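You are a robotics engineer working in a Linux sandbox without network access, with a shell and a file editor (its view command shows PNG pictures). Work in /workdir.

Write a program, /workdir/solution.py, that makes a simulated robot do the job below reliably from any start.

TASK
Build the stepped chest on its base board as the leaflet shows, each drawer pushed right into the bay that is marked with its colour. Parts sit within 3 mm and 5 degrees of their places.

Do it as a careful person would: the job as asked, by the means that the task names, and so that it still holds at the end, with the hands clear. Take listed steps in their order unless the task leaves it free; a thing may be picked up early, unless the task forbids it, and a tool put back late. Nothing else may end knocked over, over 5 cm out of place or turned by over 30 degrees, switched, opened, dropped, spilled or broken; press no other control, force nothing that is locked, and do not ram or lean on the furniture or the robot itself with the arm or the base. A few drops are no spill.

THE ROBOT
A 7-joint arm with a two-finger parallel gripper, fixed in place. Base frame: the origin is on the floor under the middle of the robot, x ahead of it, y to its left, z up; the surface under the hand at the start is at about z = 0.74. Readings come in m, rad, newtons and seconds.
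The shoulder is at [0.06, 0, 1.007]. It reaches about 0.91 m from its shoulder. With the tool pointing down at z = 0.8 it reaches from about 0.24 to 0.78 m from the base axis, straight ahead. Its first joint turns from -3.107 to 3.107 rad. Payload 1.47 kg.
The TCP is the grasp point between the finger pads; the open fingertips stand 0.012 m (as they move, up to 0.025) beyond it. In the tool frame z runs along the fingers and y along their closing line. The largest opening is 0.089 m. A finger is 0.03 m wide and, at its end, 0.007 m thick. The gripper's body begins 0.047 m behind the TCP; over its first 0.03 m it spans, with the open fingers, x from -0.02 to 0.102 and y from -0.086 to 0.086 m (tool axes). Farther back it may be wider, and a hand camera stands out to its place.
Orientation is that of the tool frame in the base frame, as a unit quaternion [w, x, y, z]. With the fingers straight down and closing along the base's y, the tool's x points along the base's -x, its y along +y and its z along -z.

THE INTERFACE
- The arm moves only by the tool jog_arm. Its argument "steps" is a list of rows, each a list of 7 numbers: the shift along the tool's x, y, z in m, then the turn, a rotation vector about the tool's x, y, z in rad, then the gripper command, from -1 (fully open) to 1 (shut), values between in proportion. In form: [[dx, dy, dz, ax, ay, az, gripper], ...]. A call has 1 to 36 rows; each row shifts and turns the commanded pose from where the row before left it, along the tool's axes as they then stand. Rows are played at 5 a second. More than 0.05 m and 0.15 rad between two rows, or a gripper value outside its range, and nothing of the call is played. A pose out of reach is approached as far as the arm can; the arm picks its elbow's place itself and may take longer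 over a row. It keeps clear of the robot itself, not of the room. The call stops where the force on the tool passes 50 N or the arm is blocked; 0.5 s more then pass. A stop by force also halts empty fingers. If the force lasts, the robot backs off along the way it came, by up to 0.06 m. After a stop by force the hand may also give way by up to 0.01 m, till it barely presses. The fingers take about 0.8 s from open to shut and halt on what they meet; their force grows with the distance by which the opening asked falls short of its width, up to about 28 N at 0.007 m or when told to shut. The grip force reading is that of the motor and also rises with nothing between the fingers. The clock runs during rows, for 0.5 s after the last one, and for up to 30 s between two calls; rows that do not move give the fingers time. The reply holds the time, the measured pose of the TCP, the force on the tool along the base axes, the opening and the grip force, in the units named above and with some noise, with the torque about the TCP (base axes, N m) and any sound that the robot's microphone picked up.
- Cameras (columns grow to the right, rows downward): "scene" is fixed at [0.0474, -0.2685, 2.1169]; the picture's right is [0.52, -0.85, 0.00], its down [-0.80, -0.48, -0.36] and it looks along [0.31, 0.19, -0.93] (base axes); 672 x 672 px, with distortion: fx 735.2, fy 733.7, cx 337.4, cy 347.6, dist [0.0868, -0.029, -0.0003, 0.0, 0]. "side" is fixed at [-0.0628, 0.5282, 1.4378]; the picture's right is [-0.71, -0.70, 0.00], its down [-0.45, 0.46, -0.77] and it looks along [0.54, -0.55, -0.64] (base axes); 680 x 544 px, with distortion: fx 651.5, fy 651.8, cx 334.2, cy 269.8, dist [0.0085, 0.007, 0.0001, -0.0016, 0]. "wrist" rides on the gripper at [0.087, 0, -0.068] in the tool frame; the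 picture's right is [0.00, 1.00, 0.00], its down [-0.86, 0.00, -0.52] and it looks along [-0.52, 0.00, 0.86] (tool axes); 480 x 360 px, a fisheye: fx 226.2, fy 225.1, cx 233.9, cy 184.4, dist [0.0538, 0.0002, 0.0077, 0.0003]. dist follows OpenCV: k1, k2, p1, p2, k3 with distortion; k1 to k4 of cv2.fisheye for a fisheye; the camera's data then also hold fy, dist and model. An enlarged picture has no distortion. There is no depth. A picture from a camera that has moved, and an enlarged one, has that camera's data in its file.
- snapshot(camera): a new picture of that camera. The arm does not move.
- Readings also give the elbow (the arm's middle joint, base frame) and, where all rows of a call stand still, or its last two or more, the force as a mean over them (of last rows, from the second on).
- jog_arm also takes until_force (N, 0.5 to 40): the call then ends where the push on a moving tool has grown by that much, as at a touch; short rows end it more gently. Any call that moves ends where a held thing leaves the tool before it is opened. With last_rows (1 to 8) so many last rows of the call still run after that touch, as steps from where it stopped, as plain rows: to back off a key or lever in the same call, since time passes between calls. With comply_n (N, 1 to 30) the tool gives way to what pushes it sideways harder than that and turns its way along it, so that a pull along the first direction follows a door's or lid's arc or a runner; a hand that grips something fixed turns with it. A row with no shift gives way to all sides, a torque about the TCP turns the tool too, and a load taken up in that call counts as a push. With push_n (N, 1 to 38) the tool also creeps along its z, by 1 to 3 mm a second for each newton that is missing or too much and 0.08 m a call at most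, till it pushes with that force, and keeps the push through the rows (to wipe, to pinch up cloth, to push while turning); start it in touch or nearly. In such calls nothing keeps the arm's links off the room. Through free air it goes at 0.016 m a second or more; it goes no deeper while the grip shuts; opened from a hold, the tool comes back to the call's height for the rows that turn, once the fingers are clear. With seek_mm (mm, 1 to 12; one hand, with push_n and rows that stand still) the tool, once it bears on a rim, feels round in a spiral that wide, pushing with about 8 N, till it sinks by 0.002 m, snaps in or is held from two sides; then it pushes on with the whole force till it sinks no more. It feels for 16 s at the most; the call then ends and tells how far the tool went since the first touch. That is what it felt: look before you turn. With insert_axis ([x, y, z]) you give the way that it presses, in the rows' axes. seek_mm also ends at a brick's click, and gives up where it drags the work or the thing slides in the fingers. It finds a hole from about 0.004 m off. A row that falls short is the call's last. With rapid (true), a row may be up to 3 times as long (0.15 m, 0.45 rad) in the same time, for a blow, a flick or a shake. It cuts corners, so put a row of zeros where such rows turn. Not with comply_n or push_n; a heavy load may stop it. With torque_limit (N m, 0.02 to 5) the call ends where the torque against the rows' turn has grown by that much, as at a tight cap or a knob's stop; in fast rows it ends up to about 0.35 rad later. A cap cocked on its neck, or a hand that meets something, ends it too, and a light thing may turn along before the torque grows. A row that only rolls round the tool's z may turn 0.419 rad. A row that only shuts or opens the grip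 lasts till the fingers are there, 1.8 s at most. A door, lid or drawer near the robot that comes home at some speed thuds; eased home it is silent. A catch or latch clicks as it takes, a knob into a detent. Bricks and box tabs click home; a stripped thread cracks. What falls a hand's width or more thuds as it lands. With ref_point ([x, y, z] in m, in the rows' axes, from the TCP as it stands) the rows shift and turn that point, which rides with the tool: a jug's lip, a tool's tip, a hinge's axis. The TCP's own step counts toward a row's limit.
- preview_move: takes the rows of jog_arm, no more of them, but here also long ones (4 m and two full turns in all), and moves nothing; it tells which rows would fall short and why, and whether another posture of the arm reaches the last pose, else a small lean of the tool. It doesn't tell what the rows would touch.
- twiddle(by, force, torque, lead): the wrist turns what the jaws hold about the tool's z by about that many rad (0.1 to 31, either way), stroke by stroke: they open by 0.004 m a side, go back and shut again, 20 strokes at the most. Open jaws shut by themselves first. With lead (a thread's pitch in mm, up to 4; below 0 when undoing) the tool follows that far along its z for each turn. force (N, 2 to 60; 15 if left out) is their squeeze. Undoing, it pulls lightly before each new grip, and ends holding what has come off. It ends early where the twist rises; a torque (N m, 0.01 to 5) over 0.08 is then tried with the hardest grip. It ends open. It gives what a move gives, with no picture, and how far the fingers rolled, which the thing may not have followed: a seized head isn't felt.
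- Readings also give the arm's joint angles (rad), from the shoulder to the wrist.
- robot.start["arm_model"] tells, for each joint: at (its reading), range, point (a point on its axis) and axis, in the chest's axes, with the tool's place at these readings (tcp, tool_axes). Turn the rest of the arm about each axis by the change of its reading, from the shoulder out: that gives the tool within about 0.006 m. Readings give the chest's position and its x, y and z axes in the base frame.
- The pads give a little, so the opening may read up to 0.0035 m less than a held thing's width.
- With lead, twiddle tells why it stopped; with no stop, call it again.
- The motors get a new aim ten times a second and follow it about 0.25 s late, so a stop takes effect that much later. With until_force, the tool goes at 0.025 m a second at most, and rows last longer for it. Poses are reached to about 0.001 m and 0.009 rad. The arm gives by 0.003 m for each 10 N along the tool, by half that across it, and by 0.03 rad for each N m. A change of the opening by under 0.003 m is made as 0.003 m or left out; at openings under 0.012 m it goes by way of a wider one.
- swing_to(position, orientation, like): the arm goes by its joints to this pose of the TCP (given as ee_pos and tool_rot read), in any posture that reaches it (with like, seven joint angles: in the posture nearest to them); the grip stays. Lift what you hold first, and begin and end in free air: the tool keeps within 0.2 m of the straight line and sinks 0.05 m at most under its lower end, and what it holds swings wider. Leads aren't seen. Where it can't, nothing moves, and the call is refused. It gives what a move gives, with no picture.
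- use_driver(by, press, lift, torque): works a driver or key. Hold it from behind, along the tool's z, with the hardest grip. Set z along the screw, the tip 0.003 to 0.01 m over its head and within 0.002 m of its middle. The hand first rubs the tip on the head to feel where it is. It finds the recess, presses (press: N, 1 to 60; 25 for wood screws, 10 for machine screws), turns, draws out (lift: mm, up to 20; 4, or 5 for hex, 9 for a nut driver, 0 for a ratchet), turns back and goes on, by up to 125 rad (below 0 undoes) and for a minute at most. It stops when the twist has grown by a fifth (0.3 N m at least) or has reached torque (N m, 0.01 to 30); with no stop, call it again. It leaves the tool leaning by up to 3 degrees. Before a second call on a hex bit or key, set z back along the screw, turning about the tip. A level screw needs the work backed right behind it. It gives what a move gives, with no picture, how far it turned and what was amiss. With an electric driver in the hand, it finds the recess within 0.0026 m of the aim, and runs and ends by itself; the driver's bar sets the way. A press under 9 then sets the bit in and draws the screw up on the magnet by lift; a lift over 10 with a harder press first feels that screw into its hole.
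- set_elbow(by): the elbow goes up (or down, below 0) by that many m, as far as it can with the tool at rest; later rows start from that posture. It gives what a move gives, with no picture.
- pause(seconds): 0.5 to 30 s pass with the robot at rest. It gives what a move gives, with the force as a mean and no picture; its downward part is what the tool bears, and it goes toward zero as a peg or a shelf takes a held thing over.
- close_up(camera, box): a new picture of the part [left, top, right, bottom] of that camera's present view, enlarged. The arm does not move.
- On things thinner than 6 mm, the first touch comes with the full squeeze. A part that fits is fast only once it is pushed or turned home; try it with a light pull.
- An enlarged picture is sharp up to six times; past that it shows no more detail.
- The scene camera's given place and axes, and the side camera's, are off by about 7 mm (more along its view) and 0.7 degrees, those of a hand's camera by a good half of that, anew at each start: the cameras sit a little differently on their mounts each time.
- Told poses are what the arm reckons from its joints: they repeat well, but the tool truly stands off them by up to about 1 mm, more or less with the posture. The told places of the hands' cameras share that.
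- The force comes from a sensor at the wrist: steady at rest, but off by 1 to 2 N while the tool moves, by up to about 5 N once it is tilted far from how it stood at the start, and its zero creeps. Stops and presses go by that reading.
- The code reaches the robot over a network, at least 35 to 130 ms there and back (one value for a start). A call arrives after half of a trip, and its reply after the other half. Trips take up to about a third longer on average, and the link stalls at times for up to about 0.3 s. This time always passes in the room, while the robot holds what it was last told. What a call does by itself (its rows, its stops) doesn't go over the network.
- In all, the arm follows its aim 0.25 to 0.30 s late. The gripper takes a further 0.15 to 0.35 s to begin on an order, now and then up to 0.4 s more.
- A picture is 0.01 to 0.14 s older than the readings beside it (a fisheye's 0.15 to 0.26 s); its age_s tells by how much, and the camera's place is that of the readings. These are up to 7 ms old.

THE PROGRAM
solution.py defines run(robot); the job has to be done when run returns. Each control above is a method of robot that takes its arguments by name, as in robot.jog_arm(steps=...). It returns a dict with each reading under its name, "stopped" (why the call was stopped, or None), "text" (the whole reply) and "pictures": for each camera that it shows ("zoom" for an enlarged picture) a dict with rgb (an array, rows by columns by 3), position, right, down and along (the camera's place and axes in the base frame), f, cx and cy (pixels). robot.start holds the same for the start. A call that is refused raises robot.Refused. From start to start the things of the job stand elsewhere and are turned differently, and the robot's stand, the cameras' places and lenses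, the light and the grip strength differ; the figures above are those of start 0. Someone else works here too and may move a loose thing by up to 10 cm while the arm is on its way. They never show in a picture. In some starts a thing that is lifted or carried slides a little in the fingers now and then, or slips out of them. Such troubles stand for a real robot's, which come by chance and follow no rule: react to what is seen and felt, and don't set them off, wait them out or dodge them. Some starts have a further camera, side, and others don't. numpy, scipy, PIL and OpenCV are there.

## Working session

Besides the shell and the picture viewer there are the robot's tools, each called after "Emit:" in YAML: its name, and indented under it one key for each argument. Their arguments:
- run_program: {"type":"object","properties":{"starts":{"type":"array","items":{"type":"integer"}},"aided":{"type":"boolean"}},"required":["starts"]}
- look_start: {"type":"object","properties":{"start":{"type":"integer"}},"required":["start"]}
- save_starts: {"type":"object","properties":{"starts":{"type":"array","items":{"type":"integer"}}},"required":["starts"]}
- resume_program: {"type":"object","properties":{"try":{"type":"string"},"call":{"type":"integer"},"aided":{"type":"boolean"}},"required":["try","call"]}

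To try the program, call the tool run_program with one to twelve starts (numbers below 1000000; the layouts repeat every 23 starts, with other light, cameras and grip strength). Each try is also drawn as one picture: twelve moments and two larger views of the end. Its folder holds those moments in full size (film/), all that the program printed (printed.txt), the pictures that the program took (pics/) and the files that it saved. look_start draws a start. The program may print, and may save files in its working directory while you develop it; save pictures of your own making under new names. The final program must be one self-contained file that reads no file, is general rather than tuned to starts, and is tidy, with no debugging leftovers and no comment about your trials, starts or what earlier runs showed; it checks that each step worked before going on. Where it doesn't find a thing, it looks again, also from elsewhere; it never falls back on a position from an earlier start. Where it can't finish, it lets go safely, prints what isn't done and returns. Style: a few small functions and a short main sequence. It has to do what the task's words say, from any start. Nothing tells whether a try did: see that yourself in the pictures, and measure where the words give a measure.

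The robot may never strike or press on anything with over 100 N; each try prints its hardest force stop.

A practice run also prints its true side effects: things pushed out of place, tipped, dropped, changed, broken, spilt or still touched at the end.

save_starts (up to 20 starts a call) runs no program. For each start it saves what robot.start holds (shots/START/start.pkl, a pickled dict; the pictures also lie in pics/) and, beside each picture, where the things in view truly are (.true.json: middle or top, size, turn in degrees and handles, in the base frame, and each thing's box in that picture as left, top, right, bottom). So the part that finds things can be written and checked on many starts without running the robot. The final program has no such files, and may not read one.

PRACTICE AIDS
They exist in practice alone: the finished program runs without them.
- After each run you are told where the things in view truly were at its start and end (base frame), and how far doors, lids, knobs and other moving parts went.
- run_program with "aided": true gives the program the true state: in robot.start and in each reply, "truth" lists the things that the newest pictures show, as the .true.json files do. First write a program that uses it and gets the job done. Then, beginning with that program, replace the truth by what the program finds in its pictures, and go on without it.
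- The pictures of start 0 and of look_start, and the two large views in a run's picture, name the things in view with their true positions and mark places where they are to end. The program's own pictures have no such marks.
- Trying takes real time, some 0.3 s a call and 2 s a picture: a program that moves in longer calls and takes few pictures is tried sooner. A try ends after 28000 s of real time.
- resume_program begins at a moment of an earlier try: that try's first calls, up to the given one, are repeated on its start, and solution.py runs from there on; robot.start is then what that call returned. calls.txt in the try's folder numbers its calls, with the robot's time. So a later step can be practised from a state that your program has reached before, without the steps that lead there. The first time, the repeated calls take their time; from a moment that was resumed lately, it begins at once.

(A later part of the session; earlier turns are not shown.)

```bash
cd /workdir && cat skills.py
```

```text
from handling import *


# ---------------------------------------------------------------- the kinds of parts

LEANS = (0, 0.18, 0.35, 0.5, 0.65, 0.8)
FRONT, RIGHT, LEFT = -np.pi / 2, 0, np.pi
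UP, OUT = (0, 0, 1), (0, -1, 0)


def bay_sides(bench, place):
    """The two uprights of the bay at that place."""
    return [thing for thing in bench.built[:4] if abs((inv(place) @ thing.pose)[0, 3]) < 40 * MM]


def fit_upright(bench, part, place):
    take(bench, part, place, [pinch((0, 0, part.shape.size[2] - 7.5), 18, 9, FRONT, lean) for lean in LEANS], 35)
    insert(bench, place, [Thing("base board", BASE, bench.chest)], UP, (0, 0, -12), 12, -1.5)
    let_go(bench.arm, (0, 0, 45))


def fit_panel(bench, part, place):
    take(bench, part, place, [pinch((2, 0, part.shape.size[2]), 16, 4, RIGHT, lean) for lean in LEANS], 40)
    entry = ROOFS[max(0, BAYS.index(part.place[0]) - 1)]
    insert(bench, place, bay_sides(bench, place), UP, (0, 0, 0), entry, -1.5, (0, 45, 0))
    let_go(bench.arm, (0, 0, 45))


def fit_crest(bench, part, place):
    take(bench, part, place, [pinch((0, 0, 23), 13 - 8 * lean, 6, side, lean) for lean in LEANS for side in (RIGHT, LEFT)], 30)
    guides = [thing for thing in bench.built if thing.shape is WIDE_TOP]
    insert(bench, place, guides, UP, (0, 0, -7.5), 7.5, -1.5, (0, 30, 0))
    let_go(bench.arm, (0, 0, 45))


def fit_wide_top(bench, part, place):
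    take(bench, part, place, [pinch((0, 25, 8), 7.5, 68.7, FRONT)], 25)
    insert(bench, place, bay_sides(bench, place), UP, (0, 0, 0), 7.5, -1.5)
    let_go(bench.arm, (0, 0, 45))


def fit_narrow_top(bench, part, place):
    """The taller upright leaves no room for a finger, so the board is set down behind its place and pushed home."""
    arm = bench.arm
    take(bench, part, place, [pinch((0, 50, 8), 11, 57.8, FRONT)], 25)
    insert(bench, place @ shift(0.5, 12.5), bay_sides(bench, place), UP, (0, 0, 0), 12, 7.5, (14, 0, 0))
    let_go(arm, (0, 0, 20))
    pusher = place @ pinch((2, 46.9 + 15, 8), 10, 24, FRONT).pose
    arm.go(pusher @ shift(-22, 0, -22), rest=0)
    arm.set_opening(24)
    arm.go(pusher @ shift(-22), speed=10)
    arm.move(pusher, speed=2, until_force=5, rest=2)
    arm.go(pusher @ shift(-5), pusher @ shift(-5, 0, -45), rest=2)


def push_home(bench, part, place, face, distance):
    """Pushes a part's point face (mm) to its place with the edges of the fingertips."""
    arm, out = bench.arm, bench.chest[:3, :3] @ OUT
    pusher = place @ corner_pinch(face, 20, FRONT, 0.25).pose
    start = shift(*out * (distance + 22)) @ pusher
    if arm.pose[2, 3] > 1.02:
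        arm.set_opening(20, wait=False)
        arm.travel(start)
    arm.go(start, speed=15, rest=0)
    arm.set_opening(20)
    for force in (2.5, 5):
        arm.move(pusher, speed=3, until_force=force, rest=2)
        left = (arm.pose - pusher)[:3, 3] @ out / MM
        print(f"push {left:.1f}", *[np.round(arm.reply["force"])] * bool(arm.reply["stopped"]), end=" ")  # DEBUG
        if left < 2.5:
            break
    arm.go(shift(*out * (30 + max(left, 0))) @ pusher, speed=10, rest=0)
    arm.set_opening(70)
    if left > 3:
        bench.stock.insert(0, Thing(part.name, part.shape, shift(*out * left) @ place))
        raise Trouble("it does not slide home")


def sticking_out(bench, part, place):
    """How far (mm) such a part sticks out of its bay, if one lies there; it then leaves the stock."""
    for thing in bench.find(part.name):
        for T in part.shape.alike(thing.pose):
            x, y, z, *turns = step_between(place, T) / MM
            if -62 < y < 3 and np.hypot(x, z) < 4 and np.linalg.norm(turns) < 100:
                bench.forget(thing)
                return -y
    return None


def fit_shelf(bench, part, place):
    distance = sticking_out(bench, part, place)
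    if distance is None:
        distance = 20
        take(bench, part, place, [corner_pinch((0, -25.5, -2), 52.8, FRONT, 0.25)], 25)
        insert(bench, place @ shift(z=0.3), bay_sides(bench, place), OUT, (0, 39.5, 3), 80, distance)
        let_go(bench.arm, bench.chest[:3, :3] @ OUT * 25)
    push_home(bench, part, place, (0, -39.5, 1), distance)


def fit_drawer(bench, part, place):
    """The fingertips push beside the knob, at a height where the hand clears the boards above."""
    distance, lowest = sticking_out(bench, part, place), part.place[2] == 0
    if distance is None:
        distance = 40 if lowest else 25
        take(bench, part, place, [corner_pinch((0, 19, 15), 46.6, FRONT, 0.25)], 30)
        insert(bench, place @ shift(z=2), bay_sides(bench, place), OUT, (0, 78, 0), 80, distance)
        let_go(bench.arm, bench.chest[:3, :3] @ OUT * 40)
    push_home(bench, part, place, (0, 0, 28 if lowest and part.place[0] < BAYS[2] else 12), distance)


# ---------------------------------------------------------------- the job

def offset_from(place, shape, T):
    """How far (mm) the corners of the shape at T are from their places."""
    return min(np.linalg.norm(apply(P, shape.corners) - apply(place, shape.corners), axis=1).max() for P in shape.alike(T)) / MM


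def in_place(bench, part, place):
    """Looks whether the part sits in its place; a drawer is told by the colour of its front."""
    name, shape = part.name, part.shape
    spread = (0.7, 0.5, 0.3, 3, 3, 10) if shape in (SHELF, DRAWER) else (1, 1, 2, 20, 20, 20)
    view = bench.eye.look(apply(place, shape.corners), 10)
    T, support = refine([view], shape, place, spread, (2, 1.2, 0.7, 0.7), bench.solids())
    print(f"ok {support:.2f} {offset_from(place, shape, T):.1f}", end=" ")  # DEBUG
    if shape is DRAWER:
        differences = np.linalg.norm(bench.marks - colour_along([view], place, (-20, 0, 8), (20, 0, 8)), axis=1)
        print(differences.round(), end="")  # DEBUG
        return DRAWER_NAMES[differences.argmin()] == name
    return support > (0.85 if shape in (NARROW_TOP, WIDE_TOP) else 0.6) and offset_from(place, shape, T) < 3


def already_there(bench, part, place):
    """Whether a part that got away has dropped right into its place; it then leaves the stock."""
    for thing in bench.find(part.name):
        if offset_from(place, part.shape, thing.pose) < 2:
            bench.forget(thing)
            return True
    return False


def back_off(bench):
    """After a mishap: puts down what is still held, or takes the empty fingers away and looks round there."""
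    arm = bench.arm
    bench.last_seen = arm.pose[:3, 3]
    if arm.holding:
        return unload(bench, neatly=arm.dice.random() < 0.7)
    arm.set_opening(arm.opening + 8)
    arm.move(arm.aim @ shift(z=-30), speed=10, until_force=10)
    arm.set_opening(FULL_OPENING, wait=False)
    bench.hunt(bench.last_seen, SURE)


def try_to_fit(bench, part, place):
    """Returns whether the part is then seen in its place; if not, it is looked for from all sides."""
    part.fit(bench, part, place)
    if in_place(bench, part, place):
        return True
    print(f"\n!! {part.name}: not seen in place @{bench.arm.robot.n}  ", end=" ")  # DEBUG
    back_off(bench)
    if bench.lacks(part.name):
        bench.examine(part.name, part.shape, place)
    return False


def fit(bench, part):
    """Fits one part, and tries again from wherever it has got to if that goes wrong."""
    place, trouble = bench.chest @ shift(*part.place), None
    for _ in range(12):
        try:
            if trouble:
                back_off(bench)
            trouble = None
            if already_there(bench, part, place) or try_to_fit(bench, part, place):
                bench.wanted.remove(part)
                bench.built.append(Thing(part.name, part.shape, place))
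                return
        except (Trouble, bench.arm.robot.Refused) as reason:
            trouble = reason
            print(f"\n!! {part.name}: {trouble} @{bench.arm.robot.n} w{bench.arm.opening:.1f}", (apply(inv(bench.chest), bench.arm.pose[:3, 3]) * 1e3).round(), end=" ")  # DEBUG
    raise Lost(trouble or "it is not seen in its place")


PLAN = [Part(name, shape, (x, 0, 0), fit_upright) for (name, shape), x in zip(UPRIGHTS.items(), COLUMNS)]
PLAN += [Part(name, shape, (x, 37.3, 0), fit_panel) for (name, shape), x in zip(PANELS.items(), BAYS)]
PLAN += [Part("narrow top board", NARROW_TOP, (BAYS[bay] + 5.55, 0, ROOFS[bay]), fit_narrow_top) for bay in (2, 1)]
PLAN += [Part("wide top board", WIDE_TOP, (BAYS[0], 0, ROOFS[0]), fit_wide_top)]
PLAN += [Part("shelf board", SHELF, (BAYS[bay], -4.5, ROOFS[level]), fit_shelf) for bay, level in ((0, 2), (0, 1), (1, 2))]
PLAN += [Part(name, DRAWER, (BAYS[bay], -42.7, z), fit_drawer) for bay, name in enumerate(DRAWER_NAMES) for z in FLOORS[:3 - bay]]
PLAN += [Part("crest strip", CREST, (BAYS[0], 28, ROOFS[0] + 8), fit_crest)]


def finish(bench):
    """Puts down what the hand still holds and takes the hand clear."""
    arm = bench.arm
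    with suppress(Trouble, Lost, arm.robot.Refused):
        if arm.holding:
            unload(bench, neatly=False)
    with suppress(Trouble, arm.robot.Refused):
        if arm.holding:
            arm.glide((0, 0, -300), speed=5, until_force=4)
            let_go(arm, (0, 0, 30))
        arm.travel(pose([0.42, 0, 1.1]) @ hand(0))


def run(robot):
    bench = Bench(Arm(robot), PLAN)
    try:
        bench.take_stock()
        for part in PLAN:
            fit(bench, part)
    except (Trouble, Lost, robot.Refused) as reason:
        print(f"Stopped at the {bench.wanted[0].name}: {reason}. Not fitted:", ", ".join(part.name for part in bench.wanted))
    finish(bench)
```

```bash
cd /workdir && cat vision.py
```

```text
from core import *


# ---------------------------------------------------------------- shapes (mm; x right, y to the back, z up)

def ring(x0, x1, y0, y1, z):
    corners = [(x0, y0, z), (x1, y0, z), (x1, y1, z), (x0, y1, z)]
    return [(corners[k], corners[(k + 1) % 4]) for k in range(4)]


def posts(xs, ys, z0, z1):
    return [((x, y, z0), (x, y, z1)) for x in xs for y in ys]


def along_y(xs, y0, y1, zs):
    return [((x, y0, z), (x, y1, z)) for x in xs for z in zs]


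def along_x(x0, x1, ys, zs):
    return [((x0, y, z), (x1, y, z)) for y in ys for z in zs]


class Shape:
    """edges: what is fitted to pictures; blocks: what hides and obstructs; plan: the light and dark patches seen
    from above, at plan_z; rest: its height over the mat where it is kept; twins: the axes about which half a turn
    changes nothing; handles: each block and axis across which the fingers can hold it."""

    def __init__(self, edges, blocks, plan=(), plan_z=0, rest=0, twins=(), handles=()):
        self.edges = np.array(edges, float).reshape(-1, 2, 3) * MM
        self.blocks = np.array(blocks, float).reshape(-1, 3, 2) * MM
        self.plan, self.plan_z, self.rest, self.twins, self.handles = plan, plan_z, rest, twins, handles
        self.size = self.blocks[..., 1].max(0) / MM
        self.corners = box_corners(np.c_[self.blocks[..., 0].min(0), self.blocks[..., 1].max(0)])
        self.middle, extent = self.corners.mean(0), np.ptp(self.corners, axis=0)
        self.core = (self.middle[:, None] + np.outer(np.maximum(extent / 2 - 9.5 * MM, MM), (-1, 1)))[None]

    def turned(self, T, axes):
        """The pose T, and T after half a turn about each of these axes through the middle."""
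        return [T] + [T @ pose(self.middle) @ turn(*np.eye(3)[axis] * np.pi) @ pose(-self.middle) for axis in axes]

    def alike(self, T):
        return self.turned(T, self.twins)


X, Y, Z = range(3)
COLUMNS = (-85.5, -28.5, 28.5, 85.5)
BAYS = (-57, 0, 57)
FLOORS = (0, 44.3, 88.3)
ROOFS = (126, 82, 38)
BASE_HEIGHT = 18
MARKS = [(x - 18.9, x + 6.9, -62, -50.1) for x in BAYS]


def base_board():
    holes = [(x - 4.8, x + 4.8, y - 10.3, y + 10.3) for x in COLUMNS for y in (-22, 22)]
    outline = (-107.9, 107.9, -65.9, 53.9)
    edges = [edge for box in holes + MARKS + [outline] for edge in ring(*box, 0)]
    return Shape(edges, [(*outline, -BASE_HEIGHT, 0)], [(*outline, 1)] + [(*box, -1) for box in holes + MARKS],
                 rest=BASE_HEIGHT)


def upright(height, sides, ledge):
    """sides: for each face with a panel groove (-1 left, 1 right) the heights of its shelf grooves."""
    edges = along_y((-4.3, 4.3), -45, 34, [height]) + along_x(-4.2, 4.2, (-45, 45), [height])
    edges += along_y((-4.3, 4.3), 40, 45, [height]) + posts((-4.3, 4.3), (-45, 45), 0, height)
    edges += along_x(-4.5, 4.5, [-45], [0])
    for side, grooves in sides.items():
        edges += along_y([1.7 * side], 35, 39.6, [height]) + along_x(1.7 * side, 4.2 * side, (35, 39.6), [height])
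        edges += along_y([4.5 * side], -45, 34, [z + rise for z in grooves for rise in (0, 6.6)])
        edges += along_x(1.5 * side, 4.5 * side, [-45], [z + rise for z in grooves for rise in (0, 6.6)])
        edges += posts([4.5 * side], (35, 39.6), 0, height)
    edges += (along_y([8.5], -35, 34, (height - 44, height - 50)) + along_x(4.5, 8.5, [-35], (height - 44, height - 50))) * ledge
    edges += along_x(-2.6, 2.6, (-15, 15), [height])
    for y0, y1 in ((-45, -32), (-12, 12), (32, 45)):
        edges += along_y((-4.5, 4.5), y0, y1, [0])
    edges += posts((-4.5, 4.5), (-32, -12, 12, 32), -9, 0) + posts((-2.6, 2.6), (-15, 15), height, height + 5)
    edges += along_y((-3, 3), -29, -15, [-12]) + along_y((-3, 3), 15, 29, [-12]) + along_y((-1.5, 1.5), -13, 13, [height + 7.5])
    blocks = [(-4.4, 4.4, -45, 45, 0, height), (-2.7, 2.7, -15, 15, height, height + 7.5)]
    blocks += [(-4.4, 4.4, y - 10, y + 10, -12, 0) for y in (-22, 22)]
    blocks += [(4.5, 8.5, -35, 34, height - 50, height - 44)] * ledge
    return Shape(edges, blocks, rest=18.3, handles=((0, X), (0, Z), (1, Y), (2, Y), (3, Y)))


def back_panel(height, rest):
    edges = ring(-25.5, 25.5, -1.15, 1.15, height) + posts((-26.3, 26.3), (-2, 2), 2, height - 2)
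    edges += along_y((-26.3, 26.3), -2, 2, [2]) + along_x(-26.3, 26.3, (-2, 2), [height - 2])
    edges += along_x(-25.5, 25.5, (-1.15, 1.15), [0])
    blocks = [(-26.3, 26.3, -2, 2, 2, height - 2), (-25.9, 25.9, -1.5, 1.5, 0, height)]
    return Shape(edges, blocks, rest=rest, twins=(X, Y, Z), handles=((0, X), (0, Y), (1, Z)))


def crest_strip():
    arch = [(-30, 0), (-30, 13), (-20, 20), (-7, 23), (7, 23), (20, 20), (30, 13), (30, 0)]
    edges = [((a[0], y, a[1]), (b[0], y, b[1])) for a, b in zip(arch, arch[1:]) for y in (-3, 3)]
    edges += along_y((-30, 30), -3, 3, (0, 13)) + along_y((-20, 20), -3, 3, [20])
    edges += along_x(-30, -15, (-3, 3), [0]) + along_x(15, 30, (-3, 3), [0])
    edges += posts((-15, 15), (-3, 3), -5, 0) + along_x(-13.7, 13.7, (-1.8, 1.8), [-7.5])
    blocks = [(-30, 30, -3, 3, 0, 13), (-20, 20, -3, 3, 0, 20), (-7, 7, -3, 3, -7.5, 23), (-15, 15, -3, 3, -7.5, 0)]
    blocks += [(-x, x, -3, 3, 0, z) for x, z in ((27.5, 15.5), (25, 17.2), (22.5, 19), (16, 21.3), (11.5, 22.4))]
    return Shape(edges, blocks, rest=22, twins=(Z,), handles=((0, X), (1, Y), (2, Z), (3, X)))


def top_board(half, slots, twin):
    outline = (-half, half, -46.9, 46.9)
    edges = [edge for box in [outline] + slots for z in (8, 0) for edge in ring(*box, z)]
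    return Shape(edges, [(*outline, 0, 8)], [(*outline, 1)] + [(*box, -1) for box in slots], 8, 20.3,
                 twins=(twin,), handles=((0, X), (0, Z)))


def shelf_board():
    edges = along_y((-26.4, 26.4), -35.5, 35.5, (6, 0)) + along_x(-25, 25, (-39.5, 39.5), (4.8, 1.2))
    blocks = [(-26.4, 26.4, -35.5, 35.5, 0, 6), (-25.2, 25.2, -39.5, 39.5, 1.2, 4.8)]
    return Shape(edges, blocks, [(-26.4, 26.4, -39, 39, 1)], 6, 20.4, (X, Y, Z), ((0, X), (1, Y), (0, Z)))


def drawer_box():
    edges = ring(-23.3, 23.3, 0, 5.8, 36.9) + posts((-23.3, 23.3), (0, 5.8), 0, 36.9) + along_x(-23.3, 23.3, (0, 5.8), [0])
    edges += along_y((-23.3, 23.3, -19.5, 19.5), 7, 72, [31]) + along_y((-23.3, 23.3), 7, 72, [0])
    edges += along_x(-19.5, 19.5, [72.8], [31]) + along_x(-20, 20, [78.3], (2, 29.3)) + posts((-21.3, 21.3), [78.3], 2, 29.3)
    blocks = [(-23.3, 23.3, 0, 5.8, 0, 36.9), (-23.3, 23.3, 0, 75, 0, 31), (-21.3, 21.3, 0, 78.3, 2, 29.3), (-6.5, 6.5, -14, 0, 12, 25)]
    return Shape(edges, blocks, [(-23.3, 23.3, 6, 78, 1), (-19.5, 19.5, 6, 72.8, -1)], 31,
                 handles=((1, X), (2, Y), (1, Z)))


def rails(half):
    ridges = [(-half, half, y, y + 8) for y in (-24, 16)]
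    edges = ring(*ridges[0], 20) + ring(*ridges[1], 20) + ring(-half, half, -24, 24, 0)
    blocks = [(*ridge, 0, 20) for ridge in ridges] + [(-half, half, -24, 24, 0, 10)]
    return Shape(edges, blocks, [(-half, half, -24, 24, 1)], 20, twins=(Z,))


def rack(half_length, half_depth, height, walls):
    outline = (-half_length, half_length, -half_depth, half_depth)
    edges = ring(*outline, height) + ring(*outline, 0)
    return Shape(edges, [(*wall, 0, height) for wall in walls], [(*outline, 1)], height, twins=(Z,))


BASE = base_board()
UPRIGHTS = {"tall end upright": upright(126, {1: (38, 82)}, False),
            "tall inner upright": upright(126, {-1: (38, 82), 1: (38,)}, True),
            "medium upright": upright(82, {-1: (38,), 1: ()}, True), "short upright": upright(38, {-1: ()}, False)}
PANELS = {"tall back panel": back_panel(125.5, 3.7), "medium back panel": back_panel(81.5, 5.7),
          "short back panel": back_panel(37.5, 15.7)}
CREST = crest_strip()
NARROW_TOP = top_board(28.9, [(20, 25.9, -15.5, 15.5)], X)
WIDE_TOP = top_board(34.4, [(25.5, 31.4, -15.4, 15.4), (-31.4, -25.5, -15.4, 15.4), (-15.3, 15.3, 24.7, 31.3)], Y)
SHELF = shelf_board()
DRAWER = drawer_box()
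UPRIGHT_RACK = rack(100, 54, 24, [(max(x - 19.5, -100), min(x + 19.5, 100), -54, 54) for x in range(-100, 101, 50)]
                    + [(-100, 100, -54, -46), (-100, 100, 46, 54)])
PANEL_RACK = rack(143, 22, 28, [(-143, 143, -22, -3), (-143, 143, 3, 22)]
                  + [(x - 3, x + 3, -3, 3) for x in range(-140, 141, 70)])
TOP_RAILS, SHELF_RAILS = rails(135), rails(125)
TABLE = Shape([], [(-900, 900, -900, 900, -100, 0)])
UNDERLAY = Shape(ring(-125, 125, -83, 71, -7), [(-125, 125, -83, 71, -BASE_HEIGHT, -7)])
LEAFLET = Shape([], [(-216, 216, -8, 150, -60, 300)], [(-210, 210, 0, 120, 1)], twins=(Z,))


# ---------------------------------------------------------------- finding and fitting

def search(views, shape, floor, centre, extent, count=1, grain=1.5 * MM):
    """The best places, as (score, pose), where the shape's plan shows within extent of centre."""
    height = floor + (shape.rest + shape.plan_z) * MM
    corner = np.asarray(centre[:2]) - extent
    size = tuple(int(n) for n in 2 * np.asarray(extent) * np.ones(2) / grain)
    to_base = np.array([[grain, 0, corner[0]], [0, grain, corner[1]], [0, 0, height], [0, 0, 1]])
    field, weight = np.zeros(size[::-1] + (2,), np.float32), np.zeros(size[::-1], np.float32)
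    for view in views:
        lens = np.array([[view.f, 0, view.centre[0]], [0, view.f, view.centre[1]], [0, 0, 1]])
        warp = lens @ inv(view.camera)[:3] @ to_base
        flat, seen = (cv2.warpPerspective(image, warp, size, flags=cv2.INTER_LINEAR | cv2.WARP_INVERSE_MAP)
                      for image in (view.smooth[..., 0].copy(), view.clear()))
        seen = cv2.erode((seen > 0.99).astype(np.float32), np.ones((7, 7), np.uint8))
        slope = np.dstack(np.gradient(cv2.GaussianBlur(flat, (0, 0), 0.8)))[..., ::-1]
        field += slope * (seen / np.sqrt((slope ** 2).sum(-1) + 0.3 ** 2))[..., None]
        weight += seen
    field /= np.maximum(weight, 1)[..., None]
    light = -(np.gradient(field[..., 0], axis=1) + np.gradient(field[..., 1], axis=0))
    reach = int(np.linalg.norm(shape.corners[:, :2], axis=1).max() / grain) + 3
    grid = np.dstack(np.meshgrid(*[np.arange(-reach, reach + 1) * grain / MM] * 2))
    rim = sum(2 * (x1 - x0 + y1 - y0) for x0, x1, y0, y1, _ in shape.plan) * MM / grain
    best, yaws = np.zeros_like(light), np.zeros_like(light)
    for yaw in np.arange(-np.pi, 0 if Z in shape.twins else np.pi, 2.0 / reach):
        x, y = np.moveaxis(grid @ turn(z=yaw)[:2, :2], -1, 0)
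        mask = sum(sign * np.clip(np.minimum(x - x0, x1 - x) * MM / grain + 0.5, 0, 1)
                   * np.clip(np.minimum(y - y0, y1 - y) * MM / grain + 0.5, 0, 1) for x0, x1, y0, y1, sign in shape.plan)
        score = cv2.filter2D(light, -1, np.minimum(mask, 1).astype(np.float32) / rim, borderType=cv2.BORDER_CONSTANT)
        yaws[score > best] = yaw
        best = np.maximum(best, score)
    found = []
    for _ in range(count):
        row, column = np.unravel_index(best.argmax(), best.shape)
        place = [*(corner + np.array([column, row]) * grain), floor + shape.rest * MM]
        found.append((float(best[row, column]), pose(place) @ turn(z=yaws[row, column])))
        cv2.circle(best, (int(column), int(row)), int(20 * MM / grain), 0, -1)
    return found


def hidden(points, camera, blockers):
    """Which base-frame points lie behind one of the (pose, blocks) as seen from the camera's place."""
    behind = np.zeros(len(points), bool)
    for T, blocks in blockers:
        start = apply(inv(T), points)[:, None]
        ray = apply(inv(T), camera) - start + 1e-9
        ray /= np.linalg.norm(ray, axis=-1, keepdims=True)
        low, high = (blocks[..., 0] + 0.45 * MM - start) / ray, (blocks[..., 1] - 0.45 * MM - start) / ray
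        enter, leave = np.minimum(low, high).max(-1), np.maximum(low, high).min(-1)
        behind |= ((leave > enter) & (leave > 0)).any(1)
    return behind


def edge_points(view, shape, T, blockers):
    """Points along the shape's visible edges, with their pixels, the edges' directions and their edges' point counts."""
    ends = view.pixels(apply(T, shape.edges))
    lengths = np.linalg.norm(ends[:, 1] - ends[:, 0], axis=1)
    counts = np.clip(lengths // 7 + (lengths > 5), 0, 60).astype(int)
    edge = np.repeat(np.arange(len(counts)), counts)
    share = np.concatenate([(np.arange(n) + 1) / (n + 1) for n in counts])[:, None]
    points = shape.edges[edge, 0] * (1 - share) + shape.edges[edge, 1] * share
    placed = apply(T, points)
    pixels = view.pixels(placed)
    run = view.pixels(placed + (shape.edges[edge, 1] - shape.edges[edge, 0]) @ T[:3, :3].T * 0.01) - pixels
    run /= np.linalg.norm(run, axis=1, keepdims=True) + 1e-9
    keep = view.inside(pixels) & ~hidden(placed, view.camera[:3, 3], [(T, shape.blocks), view.fingers(), *blockers])
    points, pixels, run, edge = points[keep], pixels[keep], run[keep], edge[keep]
    gap = pixels[:, None] - pixels
    across = abs(gap[..., 0] * run[:, 1] - gap[..., 1] * run[:, 0])
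    crowded = (across < 3) & ((gap ** 2).sum(-1) < 64) & (abs(run @ run.T) > 0.9) & (edge[:, None] > edge)
    keep = ~crowded.any(1)
    return points[keep], pixels[keep], run[keep], np.bincount(edge[keep], minlength=1)[edge[keep]]


def nearest_edge(view, pixels, run, reach):
    """Offset (px) to the clearest edge across each pixel, and that edge's strength."""
    normal = run[:, ::-1] * [-1, 1]
    across = np.arange(-np.ceil(reach.max()) - 1, np.ceil(reach.max()) + 1.1, 0.5)
    spots = (pixels[:, None, None] + normal[:, None, None] * across[:, None, None]
             + run[:, None, None] * np.arange(-3, 4)[:, None])
    profile = sample(view.smooth, spots).mean(2)
    slope = np.linalg.norm(profile[:, 2:] - profile[:, :-2], axis=-1)
    before, here, after, across = slope[:, :-2], slope[:, 1:-1], slope[:, 2:], across[2:-2]
    peaks = here * (here > before) * (here >= after) * (abs(across) <= reach[:, None])
    pick = np.arange(len(pixels)), (peaks * np.exp(-0.5 * (across / reach[:, None]) ** 2)).argmax(1)
    bend = np.minimum(before - 2 * here + after, -1e-6)[pick]
    return across[pick[1]] + np.clip(0.25 * (before - after)[pick] / bend, -0.5, 0.5), peaks[pick], normal


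def refine(views, shape, T, spread, reaches=(3, 2, 1.2, 0.7, 0.5, 0.5), blockers=(), pivot=(0, 0, 0)):
    """Fits the shape's edges to the pictures. spread: how far (mm, mrad) the pose may be off, about the pivot.
    Returns the pose and the share of its visible edges that the pictures bear out."""
    start, step, support = T @ pose(pivot), np.zeros(6), 0.0
    for reach in reaches:
        slopes, misses, strengths, counts = [], [], [], []
        for view in views:
            points, pixels, run, count = edge_points(view, shape, T, blockers)
            if len(points):
                to_camera = inv(view.camera) @ T
                scale = view.f / apply(to_camera, points)[:, 2] * MM
                offset, strength, normal = nearest_edge(view, pixels, run, np.maximum(reach * scale, 1.5))
                push = np.c_[normal, -(normal * (pixels - view.centre)).sum(1) / view.f] @ to_camera[:3, :3]
                slopes.append(np.c_[push, np.cross(points - pivot, push)])
                misses.append(offset / scale)
                strengths.append(strength)
                counts.append(count)
        if sum(map(len, misses)) < 12:
            return T, 0.0
        J, miss, strength, count = map(np.concatenate, (slopes, misses, strengths, counts))
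        change, stiffness = np.zeros(6), np.diag(1 / np.square(spread))
        worth = 1 / (0.25 ** 2 + count * 0.15 ** 2)
        for width in np.array([1, 0.5, 0.3, 0.3, 0.3]) * reach:
            left = miss - J @ change
            weight = worth * np.minimum(strength / 0.5, 1) ** 2 / (1 + (left / width) ** 2) ** 2
            change = np.linalg.solve((J.T * weight) @ J + stiffness, (J.T * weight) @ miss - stiffness @ step)
        step += change
        T = start @ step_pose(step * MM) @ inv(pose(pivot))
        support = float(np.average((strength > 0.15) & (abs(miss - J @ change) < 0.7 * reach), weights=worth))
    return T, support


FREE = (20, 20, 20, 50, 50, 100)
FLAT = (10, 10, 0.1, 0.5, 0.5, 100)


def find_base(arm, eye):
    """A first pose of the base board from high above, with the picture."""
    for y in (0, 0.25, -0.25):
        arm.travel(eye.viewpoint([0.52, y, 0.74], 0.47, hand(0, -0.42), 0.42))
        view = eye.look([[x, y + side, 0.74] for x in (0.3, 0.75) for side in (-0.27, 0, 0.27)], 0)
        T = search([view], BASE, 0.74, (0.52, y), 0.3)[0][1]
        T, support = refine([view], BASE, T, FREE, (6, 4, 3, 2, 1.2, 1.2))
        if support > 0.7:
            return T, view
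    raise Trouble("the base board was not found")


def calibrate(arm, eye):
    """Measures the camera's mounting error from several sides of the base board; returns the board's pose."""
    base, view = find_base(arm, eye)
    sights = [(view, view.pixels(apply(base, BASE.edges[:, 0])))]
    stands = [(-1.6, 0.2, 0.35, -110), (-1.6, -0.5, 0.6, 110), (0, -0.5, 0.45, -130), (0, -0.5, 0.45, 130),
              (0, 0.2, 0.3, 0), (1.6, -0.5, 0.6, -110), (1.6, 0.2, 0.35, 110)]
    for side, lean, angle, aside in stands:
        level = hand(heading(base) + np.pi / 2 + side, lean)
        arm.go(eye.viewpoint(base[:3, 3], 0.28, level, angle) @ shift(y=aside), rest=2)
        view = eye.look(apply(base, BASE.corners), 18)
        T = search([view], BASE, base[2, 3] - BASE_HEIGHT * MM, base[:2, 3], 0.16, grain=2 * MM)[0][1]
        T, support = refine([view], BASE, T, FREE, (6, 4, 3, 2, 1.2, 0.7, 0.5, 0.5))
        if support > 0.7:
            sights.append((view, view.pixels(apply(T, BASE.edges[:, 0]))))
    if len(sights) < 5:
        raise Trouble("the base board could not be measured")

    def level_base(x):
        return pose(base[:3, 3] + x[6:9] * MM) @ turn(z=heading(base) + x[9] * MM)

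    def misses(x):
        points = apply(level_base(x), BASE.edges[:, 0])
        return np.concatenate([(view.pixels(points, view.told @ step_pose(x[:6] * MM)) - seen).ravel() * 270 / view.f
                               for view, seen in sights])
    x = least_squares(misses, np.zeros(10), loss="soft_l1", f_scale=0.3).x
    eye.error = step_pose(x[:6] * MM)
    return level_base(x)


def survey(arm, eye, base, offset=0.0):
    """Pictures of the whole bench from three places high above it."""
    views, floor = [], base[2, 3] - BASE_HEIGHT * MM
    sides = np.array([0.32, 0, -0.32]) * (1 if arm.pose[1, 3] > base[1, 3] else -1)
    for y in base[1, 3] + sides + offset:
        x = base[0, 3] - 0.04
        arm.travel(eye.viewpoint([x, y, floor], 0.47, hand(0, -0.42), 0.42))
        for near, far in ((-0.2, 0.2), (0.08, 0.52)):
            views.append(eye.look([[x + a, y + b, floor] for a in (near, far) for b in (-0.25, 0, 0.25)], 0))
    return views


def colours(views, points):
    """For each view the shares of red, green and blue (per cent) at base-frame points; NaN where it does not show them."""
    shares = []
    for view in views:
        pixels = view.pixels(points)
        rgb = sample(view.smooth, pixels) ** 2
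        shown = view.inside(pixels) & (sample(view.clear(), pixels) > 0.99)
        shares.append(np.where(shown[..., None], 100 * rgb / (rgb.sum(-1, keepdims=True) + 1e-6), np.nan))
    return np.array(shares)


def colour_along(views, T, start, end):
    """The usual colour along a line given in T's axes (mm)."""
    shares = colours(views, apply(T, np.linspace(start, end, 9) * MM)).reshape(-1, 3)
    shares = shares[~np.isnan(shares[:, 0])]
    return np.median(shares, axis=0) if len(shares) else np.zeros(3)


def free_spots(views, base):
    """Points on the bench with bare mat all round them."""
    grid = np.dstack(np.meshgrid(np.arange(-500, 500, 5), np.arange(-250, 200, 5), -BASE_HEIGHT))
    points = apply(base, grid * MM)
    shares = colours(views, points)
    bare = (np.linalg.norm(shares - np.nanmedian(shares.reshape(-1, 3), axis=0), axis=-1) < 4).any(0)
    bare = cv2.morphologyEx(bare.astype(np.uint8), cv2.MORPH_CLOSE, np.ones((3, 3), np.uint8))
    room = cv2.distanceTransform(np.pad(bare, 1), cv2.DIST_L2, 5)[1:-1, 1:-1] * 5
    return list(points[::8, ::8][room[::8, ::8] > 45])
```

```bash
cd /workdir && cat bench.py; cat mk.sh build.py ed.py dev_main.py
```

```text
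from collections import namedtuple
from itertools import chain, islice, product
from scipy.optimize import linear_sum_assignment
from hunt import *


# ---------------------------------------------------------------- the bench

Part = namedtuple("Part", "name shape place fit")
Thing = namedtuple("Thing", "name shape pose")
SURE, LIKELY = 0.78, 0.6
DRAWER_NAMES = ("left bay drawer", "middle bay drawer", "right bay drawer")
RAILS = ((TOP_RAILS, {"wide top board": WIDE_TOP, "narrow top board": NARROW_TOP}), (SHELF_RAILS, {"shelf board": SHELF}))
RACKS = ((UPRIGHT_RACK, (-75, -25, 25, 75), UPRIGHTS),
         (PANEL_RACK, (-105, -35, 35, 105), {**PANELS, "crest strip": CREST}))


def rests_on(holder, thing):
    """Whether the thing's middle is over that rack or those rails."""
    return (abs(apply(inv(holder.pose) @ thing.pose, thing.shape.middle)[:2]) < holder.shape.size[:2] * MM).all()


class Bench:
    """What is known of the bench: the fixtures, the chest so far, the loose parts and the part in the hand."""

    def __init__(self, arm, plan):
        self.arm, self.eye = arm, Eye(arm)
        self.wanted, self.fixtures, self.built, self.stock = list(plan), [], [], []
        self.homes, self.spots, self.marks, self.failed = [], [], [], []
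        self.chest = self.floor = self.last_seen = self.load = None

    def solids(self, but=None):
        return [(thing.pose, thing.shape.blocks) for thing in self.fixtures + self.built + self.stock if thing is not but]

    def lacks(self, name):
        return [part.name for part in self.wanted].count(name) > [thing.name for thing in self.stock].count(name)

    def lacking(self):
        return {part.name: part.shape for part in self.wanted if self.lacks(part.name)}

    def forget(self, thing):
        self.stock = [other for other in self.stock if other is not thing]

    def vacant(self, shape, T):
        """Whether the middle of the shape lies outside the base board and the loose parts that are known."""
        for _, other, P in [Thing("base board", BASE, self.chest)] + self.stock:
            offset = apply(inv(P) @ T, shape.middle) - other.middle
            if (abs(offset) < np.ptp(other.corners, axis=0) / 2 + 10 * MM)[:2].all():
                return False
        return True

    def candidates(self, views, shape, count):
        found = search(views, shape, self.floor, self.chest[:2, 3], np.array([0.37, 0.62]), count, 2 * MM)
        return ((score, T) for score, T in found if self.vacant(shape, T))

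    def drawer_name(self, views, T):
        """The name of the bay whose mark has the colour of this drawer's front, or None."""
        faces = np.array([[(-18, 3, 37), (18, 3, 37)], [(-18, 3, 0), (18, 3, 0)], [(-18, 0, 30), (18, 0, 30)],
                          [(-23.2, 3, 5), (-23.2, 3, 32)], [(23.2, 3, 5), (23.2, 3, 32)]])
        uppermost = faces[(faces.mean(1) @ T[2, :3]).argmax()]
        differences = np.linalg.norm(self.marks - colour_along(views, T, *uppermost), axis=1)
        return DRAWER_NAMES[differences.argmin()] if differences.min() < 4 else None

    def stock_drawers(self, views):
        fits = [refine(views, DRAWER, T @ flip, FLAT, (4, 3, 2, 1.2, 1.2)) for _, T in self.candidates(views, DRAWER, 20)
                for flip in (np.eye(4), shift(y=83.5) @ turn(z=np.pi))]
        for T, support in sorted(fits, key=lambda fit: -fit[1]):
            name = self.drawer_name(views, T)
            if support > 0.45 and self.lacks(name) and self.vacant(DRAWER, T):
                self.stock.append(Thing(name, DRAWER, T))
                self.spots.append(apply(T, [0, 32 * MM, 0]))

    def stock_rails(self, views, rails, shapes):
        """Finds the boards of these kinds, and from the outer ones the rails that they lie on."""
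        for name, shape in shapes.items():
            for score, T in self.candidates(views, shape, 12):
                T, support = refine(views, shape, T, FLAT, (4, 3, 2, 1.2, 1.2))
                if score > 0.6 and support > 0.6 and self.lacks(name):
                    self.stock.append(Thing(name, shape, T))
        if not any(map(self.lacks, shapes)):
            first, *others = [thing.pose for thing in self.stock if thing.name in shapes]
            along = [0] + [(inv(first) @ T)[0, 3] / MM for T in others]
            self.fixtures.append(Thing("holder", rails, first @ shift((min(along) + max(along)) / 2, 0, -20.3)))

    def stock_rack(self, views, rack, slots, shapes):
        """Finds a rack, looks at it from two sides and tells which part stands in which slot."""
        space = box_corners([(slots[0] - 30, slots[-1] + 30), (-45, 45), (10, 140)]) * MM
        for _, T in self.candidates(views, rack, 3):
            T, close = refine(views, rack, T, FLAT, (4, 3, 2, 1.2, 1.2))[0], []
            for side in (-0.5, 0.5):
                stands = [self.eye.viewpoint(apply(T, [0, 0, 0.06]), distance, hand(heading(T) + np.pi / 2 + share * side, lean), 0.2)
                          for share, distance, lean in ((1, 0.3, -0.7), (1, 0.34, -0.9), (0.5, 0.38, -1), (-0.3, 0.38, -1))]
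                self.arm.travel(next(filter(self.arm.reaches, stands), stands[0]))
                close.append(self.eye.look(apply(T, space), 0))
            T, _ = refine(close, rack, T, FLAT, (6, 4, 3, 2, 1.2, 1))
            fits = [[refine(close, shape, T @ shift(x, 0, shape.rest), (1.5, 1.5, 0.5, 10, 10, 10), (3, 2, 1.2, 1, 1),
                            [(T, rack.blocks)]) for x in slots] for shape in shapes.values()]
            _, choice = linear_sum_assignment([[-support for _, support in row] for row in fits])
            found = [row[slot] for row, slot in zip(fits, choice)]
            print("  rack", *[f"{support:.2f}" for _, support in found], end="")  # DEBUG
            if np.mean([support for _, support in found]) > 0.55:
                self.fixtures.append(Thing("holder", rack, T))
                self.stock += [Thing(name, shape, P) for (name, shape), (P, _) in zip(shapes.items(), found)]
                return

    def chart(self, views):
        """Notes the fixtures, the colours of the bays' marks and the bare places on the mat."""
        leaflet = search(views, LEAFLET, self.floor, apply(self.chest, [0.17, 0.25, 0]), np.array([0.16, 0.4]), grain=4 * MM)[0][1]
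        self.fixtures = [Thing("table", TABLE, self.chest @ shift(z=-BASE_HEIGHT)), Thing("base board", BASE, self.chest),
                         Thing("underlay", UNDERLAY, self.chest), Thing("leaflet", LEAFLET, leaflet @ turn(x=-0.45))]
        self.marks = np.array([colour_along(views, self.chest, (x0 + 3, -56, 0), (x1 - 3, -56, 0)) for x0, x1, _, _ in MARKS])
        self.spots = free_spots(views, self.chest)

    def take_stock(self):
        """Measures the base board and surveys the bench; again from other places while parts are lacking."""
        self.chest = calibrate(self.arm, self.eye)
        self.floor, self.last_seen = self.chest[2, 3] - BASE_HEIGHT * MM, self.chest[:3, 3]
        for offset in (0, 0.07, -0.07):
            views = survey(self.arm, self.eye, self.chest, offset)
            if not self.fixtures:
                self.chart(views)
            self.stock_drawers(views)
            for rails, shapes in RAILS:
                if any(map(self.lacks, shapes)):
                    self.stock_rails(views, rails, shapes)
            for rack, slots, shapes in RACKS:
                if all(map(self.lacks, shapes)):
                    with suppress(Trouble):
                        self.stock_rack(views, rack, slots, shapes)
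            print("  lacks", list(self.lacking()), "spots", len(self.spots))  # DEBUG
            if not self.lacking():
                break
        self.homes = [thing for thing in self.stock if thing.shape is not DRAWER]

    def examine(self, name, shape, T, least=LIKELY):
        """Looks from all sides at what seems to be such a part at T, and adds it to the stock if it is one."""
        views = look_around(self.arm, self.eye, apply(T, shape.middle), np.ptp(apply(T, shape.corners), axis=0) / MM / 2 + 10)
        thin = np.eye(3)[np.ptp(shape.corners, axis=0).argmin()]
        guesses = [(1, P) for P in shape.turned(T, (X, Y, Z)) + [T @ shift(*thin * 2.5), T @ shift(*thin * -2.5)]]
        DEBUG.clear()  # DEBUG
        T, support = best_fit(views, shape, guesses, self.solids(), (3, 2, 1.2, 0.8, 0.8))
        print("exam", *[f"{entry[1]:.2f}" for entry in DEBUG], *[] if T is None else [apply(inv(self.chest) @ T, shape.middle).round(3) * 1e3, T[2, :3].round(2).tolist()], end=" ")  # DEBUG
        if support > least and shape is DRAWER:
            seen = self.drawer_name(views, T)
            name, support = seen or name, support - 0.2 * (seen is None)
        if support > least and self.lacks(name):
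            self.stock.insert(0, Thing(name, shape, T))

    def follow(self, holder):
        """Looks for a rack or rails that have been moved, and moves what is known to be on them along."""
        _, shape, old = holder
        riders = [thing for thing in self.stock if rests_on(holder, thing)]
        outlines = [apply(inv(old) @ thing.pose, thing.shape.corners)[:, :2] / MM for thing in riders]
        plan = shape.plan + [(*np.c_[corners.min(0), corners.max(0)].flat, 1) for corners in outlines]
        laden = Shape([], [(-170, 170, -60, 60, 0, 1)], plan, shape.plan_z)
        views, best = look_around(self.arm, self.eye, old[:3, 3], (240, 240, 25)), (0.6, None)
        for _, T in search(views, laden, self.floor, old[:2, 3], 0.3, 4):
            move = max(shape.alike(T), key=lambda P: np.trace(inv(old) @ P)) @ inv(old)
            blockers = [(move @ thing.pose, thing.shape.blocks) for thing in riders]
            T, support = refine(views, shape, move @ old, FLAT, (6, 4, 3, 2, 1.2, 1), blockers)
            print(f"follow {support:.2f}", (T - old)[:2, 3] * 1e3, end=" ")  # DEBUG
            if support > best[0] and np.linalg.norm((T - old)[:2, 3]) < 0.14:
                best = support, T @ inv(old)
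        if best[1] is not None:
            for things in (self.stock, self.homes, self.fixtures):
                things[:] = [thing._replace(pose=best[1] @ thing.pose) if thing is holder or things is not self.fixtures
                             and rests_on(holder, thing) else thing for thing in things]

    def is_gone(self, views, thing):
        return refine(views, thing.shape, thing.pose, (1, 1, 0.5, 5, 5, 8), (2, 1.5, 1.2), self.solids(thing))[1] < 0.55

    def hunt(self, point, least):
        """Looks round a point: notes what has gone from there and looks for all the parts that are lacking."""
        views = look_around(self.arm, self.eye, np.array([*point[:2], self.floor + 0.02]), (140, 140, 25))
        if len(views) < 3:
            return
        column = boxes([(pose(point), np.array([[[-0.1, 0.1], [-0.1, 0.1], [-1, 1]]]))])

        def near(things):
            return [thing for thing in things if gap(boxes([(thing.pose, thing.shape.blocks)]), column) < 0]
        for holder in near(self.fixtures):
            if holder.name == "holder" and self.is_gone(views, holder):
                self.follow(holder)
        for thing in near(self.stock):
            if self.is_gone(views, thing):
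                print("gone", thing.name, end=" ")  # DEBUG
                self.forget(thing)
        expected = np.concatenate([apply(T, shape.edges) for _, shape, T in self.fixtures + self.built + self.stock])
        lines = lines_in_space(views, self.floor, self.solids(), expected)
        import devrun; devrun.EXTRA.append((self.lacking(), point, views, self.fixtures + self.built + self.stock))  # DEBUG
        for name, shape in self.lacking().items():
            guesses = [(length ** 0.3, T) for length, T in pose_guesses(lines, shape, 20)]
            T, support = best_fit(views, shape, guesses, self.solids(), (4, 2.5, 1.5, 1.2))
            print(f"hunt{len(devrun.EXTRA) - 1} {support:.2f}", end=" ")  # DEBUG
            if support > LIKELY:
                self.examine(name, shape, T, least)
        for name, shape, T in near(self.homes):
            if self.lacks(name) and gap(boxes([(T, shape.core)]), boxes(self.solids())) > 0:
                self.examine(name, shape, T, SURE)

    def find(self, name):
        """The loose parts of that name. Any part that is lacking is first looked for where the hand last was,
        then all over the bench, and then once more with less doubt."""
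        grid = [apply(self.chest, [x, y, 0]) for x in (-0.4, -0.2, 0, 0.2, 0.4) for y in (-0.13, 0.05, 0.23)]
        points = [self.last_seen] + sorted(grid, key=lambda point: np.linalg.norm(point - self.last_seen))
        for least, point in product((SURE, LIKELY), points):
            if self.lacking():
                self.hunt(point, least)
        if self.lacking():
            raise Lost(f"the {' and the '.join(self.lacking())} could not be found")
        return [thing for thing in self.stock if thing.name == name]
#!/bin/bash
# mk.sh RESUME UNTIL DROP
sed -e "s|^RESUME=.*|RESUME=$1|" -e "s|^UNTIL=.*|UNTIL=${2:-20}|" -e "s|^DROP=.*|DROP=${3:-{\}}|" /workdir/dev_main.py > /workdir/solution.py; grep -E '^(RESUME|UNTIL|DROP)' /workdir/solution.py | tr '\n' ' '
"""concatenates the modules into final.py"""
import re
head,body=[],[]
for m in 'core vision hunt bench handling skills'.split():
    for l in open(f'/workdir/{m}.py').read().split('\n'):
        if l.endswith('# DEBUG') or re.match(r'from \w+ import \*',l): continue
        (head if re.match(r'(from|import) |"""Builds',l) else body).append(l)
doc=head.pop(0)
std=sorted(l for l in head if l.split()[1] in('collections','contextlib','itertools'))
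rest=sorted((l for l in head if l not in std),key=lambda l:(l.startswith('from'),l))
t='\n'.join([doc,*std,'',*rest,*body]).rstrip()+'\n'
t=re.sub(r'\n{4,}','\n\n\n',t)
open('/workdir/final.py','w').write(t);compile(t,'final','exec');print(len(t.split('\n')),'lines')
def sub(f,a,b):
    s=open('/workdir/'+f).read();assert s.count(a)==1,(f,a,s.count(a));open('/workdir/'+f,'w').write(s.replace(a,b))
def func(f,name,text):
    """replace a top-level function or a method"""
    import re
    s=open('/workdir/'+f).read()
    m=re.search(r'^( *)def '+name+r'\(.*?(?=\n+^(?! {%s}| *$))'%'5',s,re.S|re.M) if False else None
    lines=s.split('\n');i=[k for k,l in enumerate(lines) if l.lstrip().startswith('def '+name+'(')];assert len(i)==1,(name,i);i=i[0]
    ind=len(lines[i])-len(lines[i].lstrip());j=i+1
    while j<len(lines) and (not lines[j].strip() or len(lines[j])-len(lines[j].lstrip())>ind): j+=1
    while not lines[j-1].strip(): j-=1
    open('/workdir/'+f,'w').write('\n'.join(lines[:i]+text.strip('\n').split('\n')+lines[j:]))
import sys,time
sys.path.insert(0,'/workdir')
import devrun
from skills import *
RESUME=None
UNTIL=20
DROP={}
def run(robot):
    robot=devrun.Counting(robot);out=sys.stdout;sys.stdout=open('dbg.txt','w',buffering=1)
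    try:
        if RESUME: bench=devrun.restore(robot,'/workdir/runs/'+RESUME+'.pkl')
        else: bench=Bench(Arm(robot),PLAN);bench.take_stock();devrun.save(bench,0);print(f'cp0@{robot.n}')
        devrun.drops(bench,DROP)
        for k,part in list(enumerate(PLAN))[len(bench.built):UNTIL]:
            fit(bench,part)
            devrun.save(bench,k+1)
            print(f' cp{k+1}@{robot.n} v{len(devrun.VIEWS)}')
    except (Trouble,Lost) as e: print('TROUBLE',e);devrun.save(bench,'x');print('cpx@',robot.n)
    finally:
        devrun.dump();print('cpu',round(time.process_time()));sys.stdout=out
        L=open('dbg.txt').read().split('\n');print('built',len(bench.built),'|',' | '.join(l[3:l.index('@')+5] for l in L if l.startswith('!!'))[:700],[l[l.index('TROUBLE'):] for l in L if 'TROUBLE' in l],L[-2])
```

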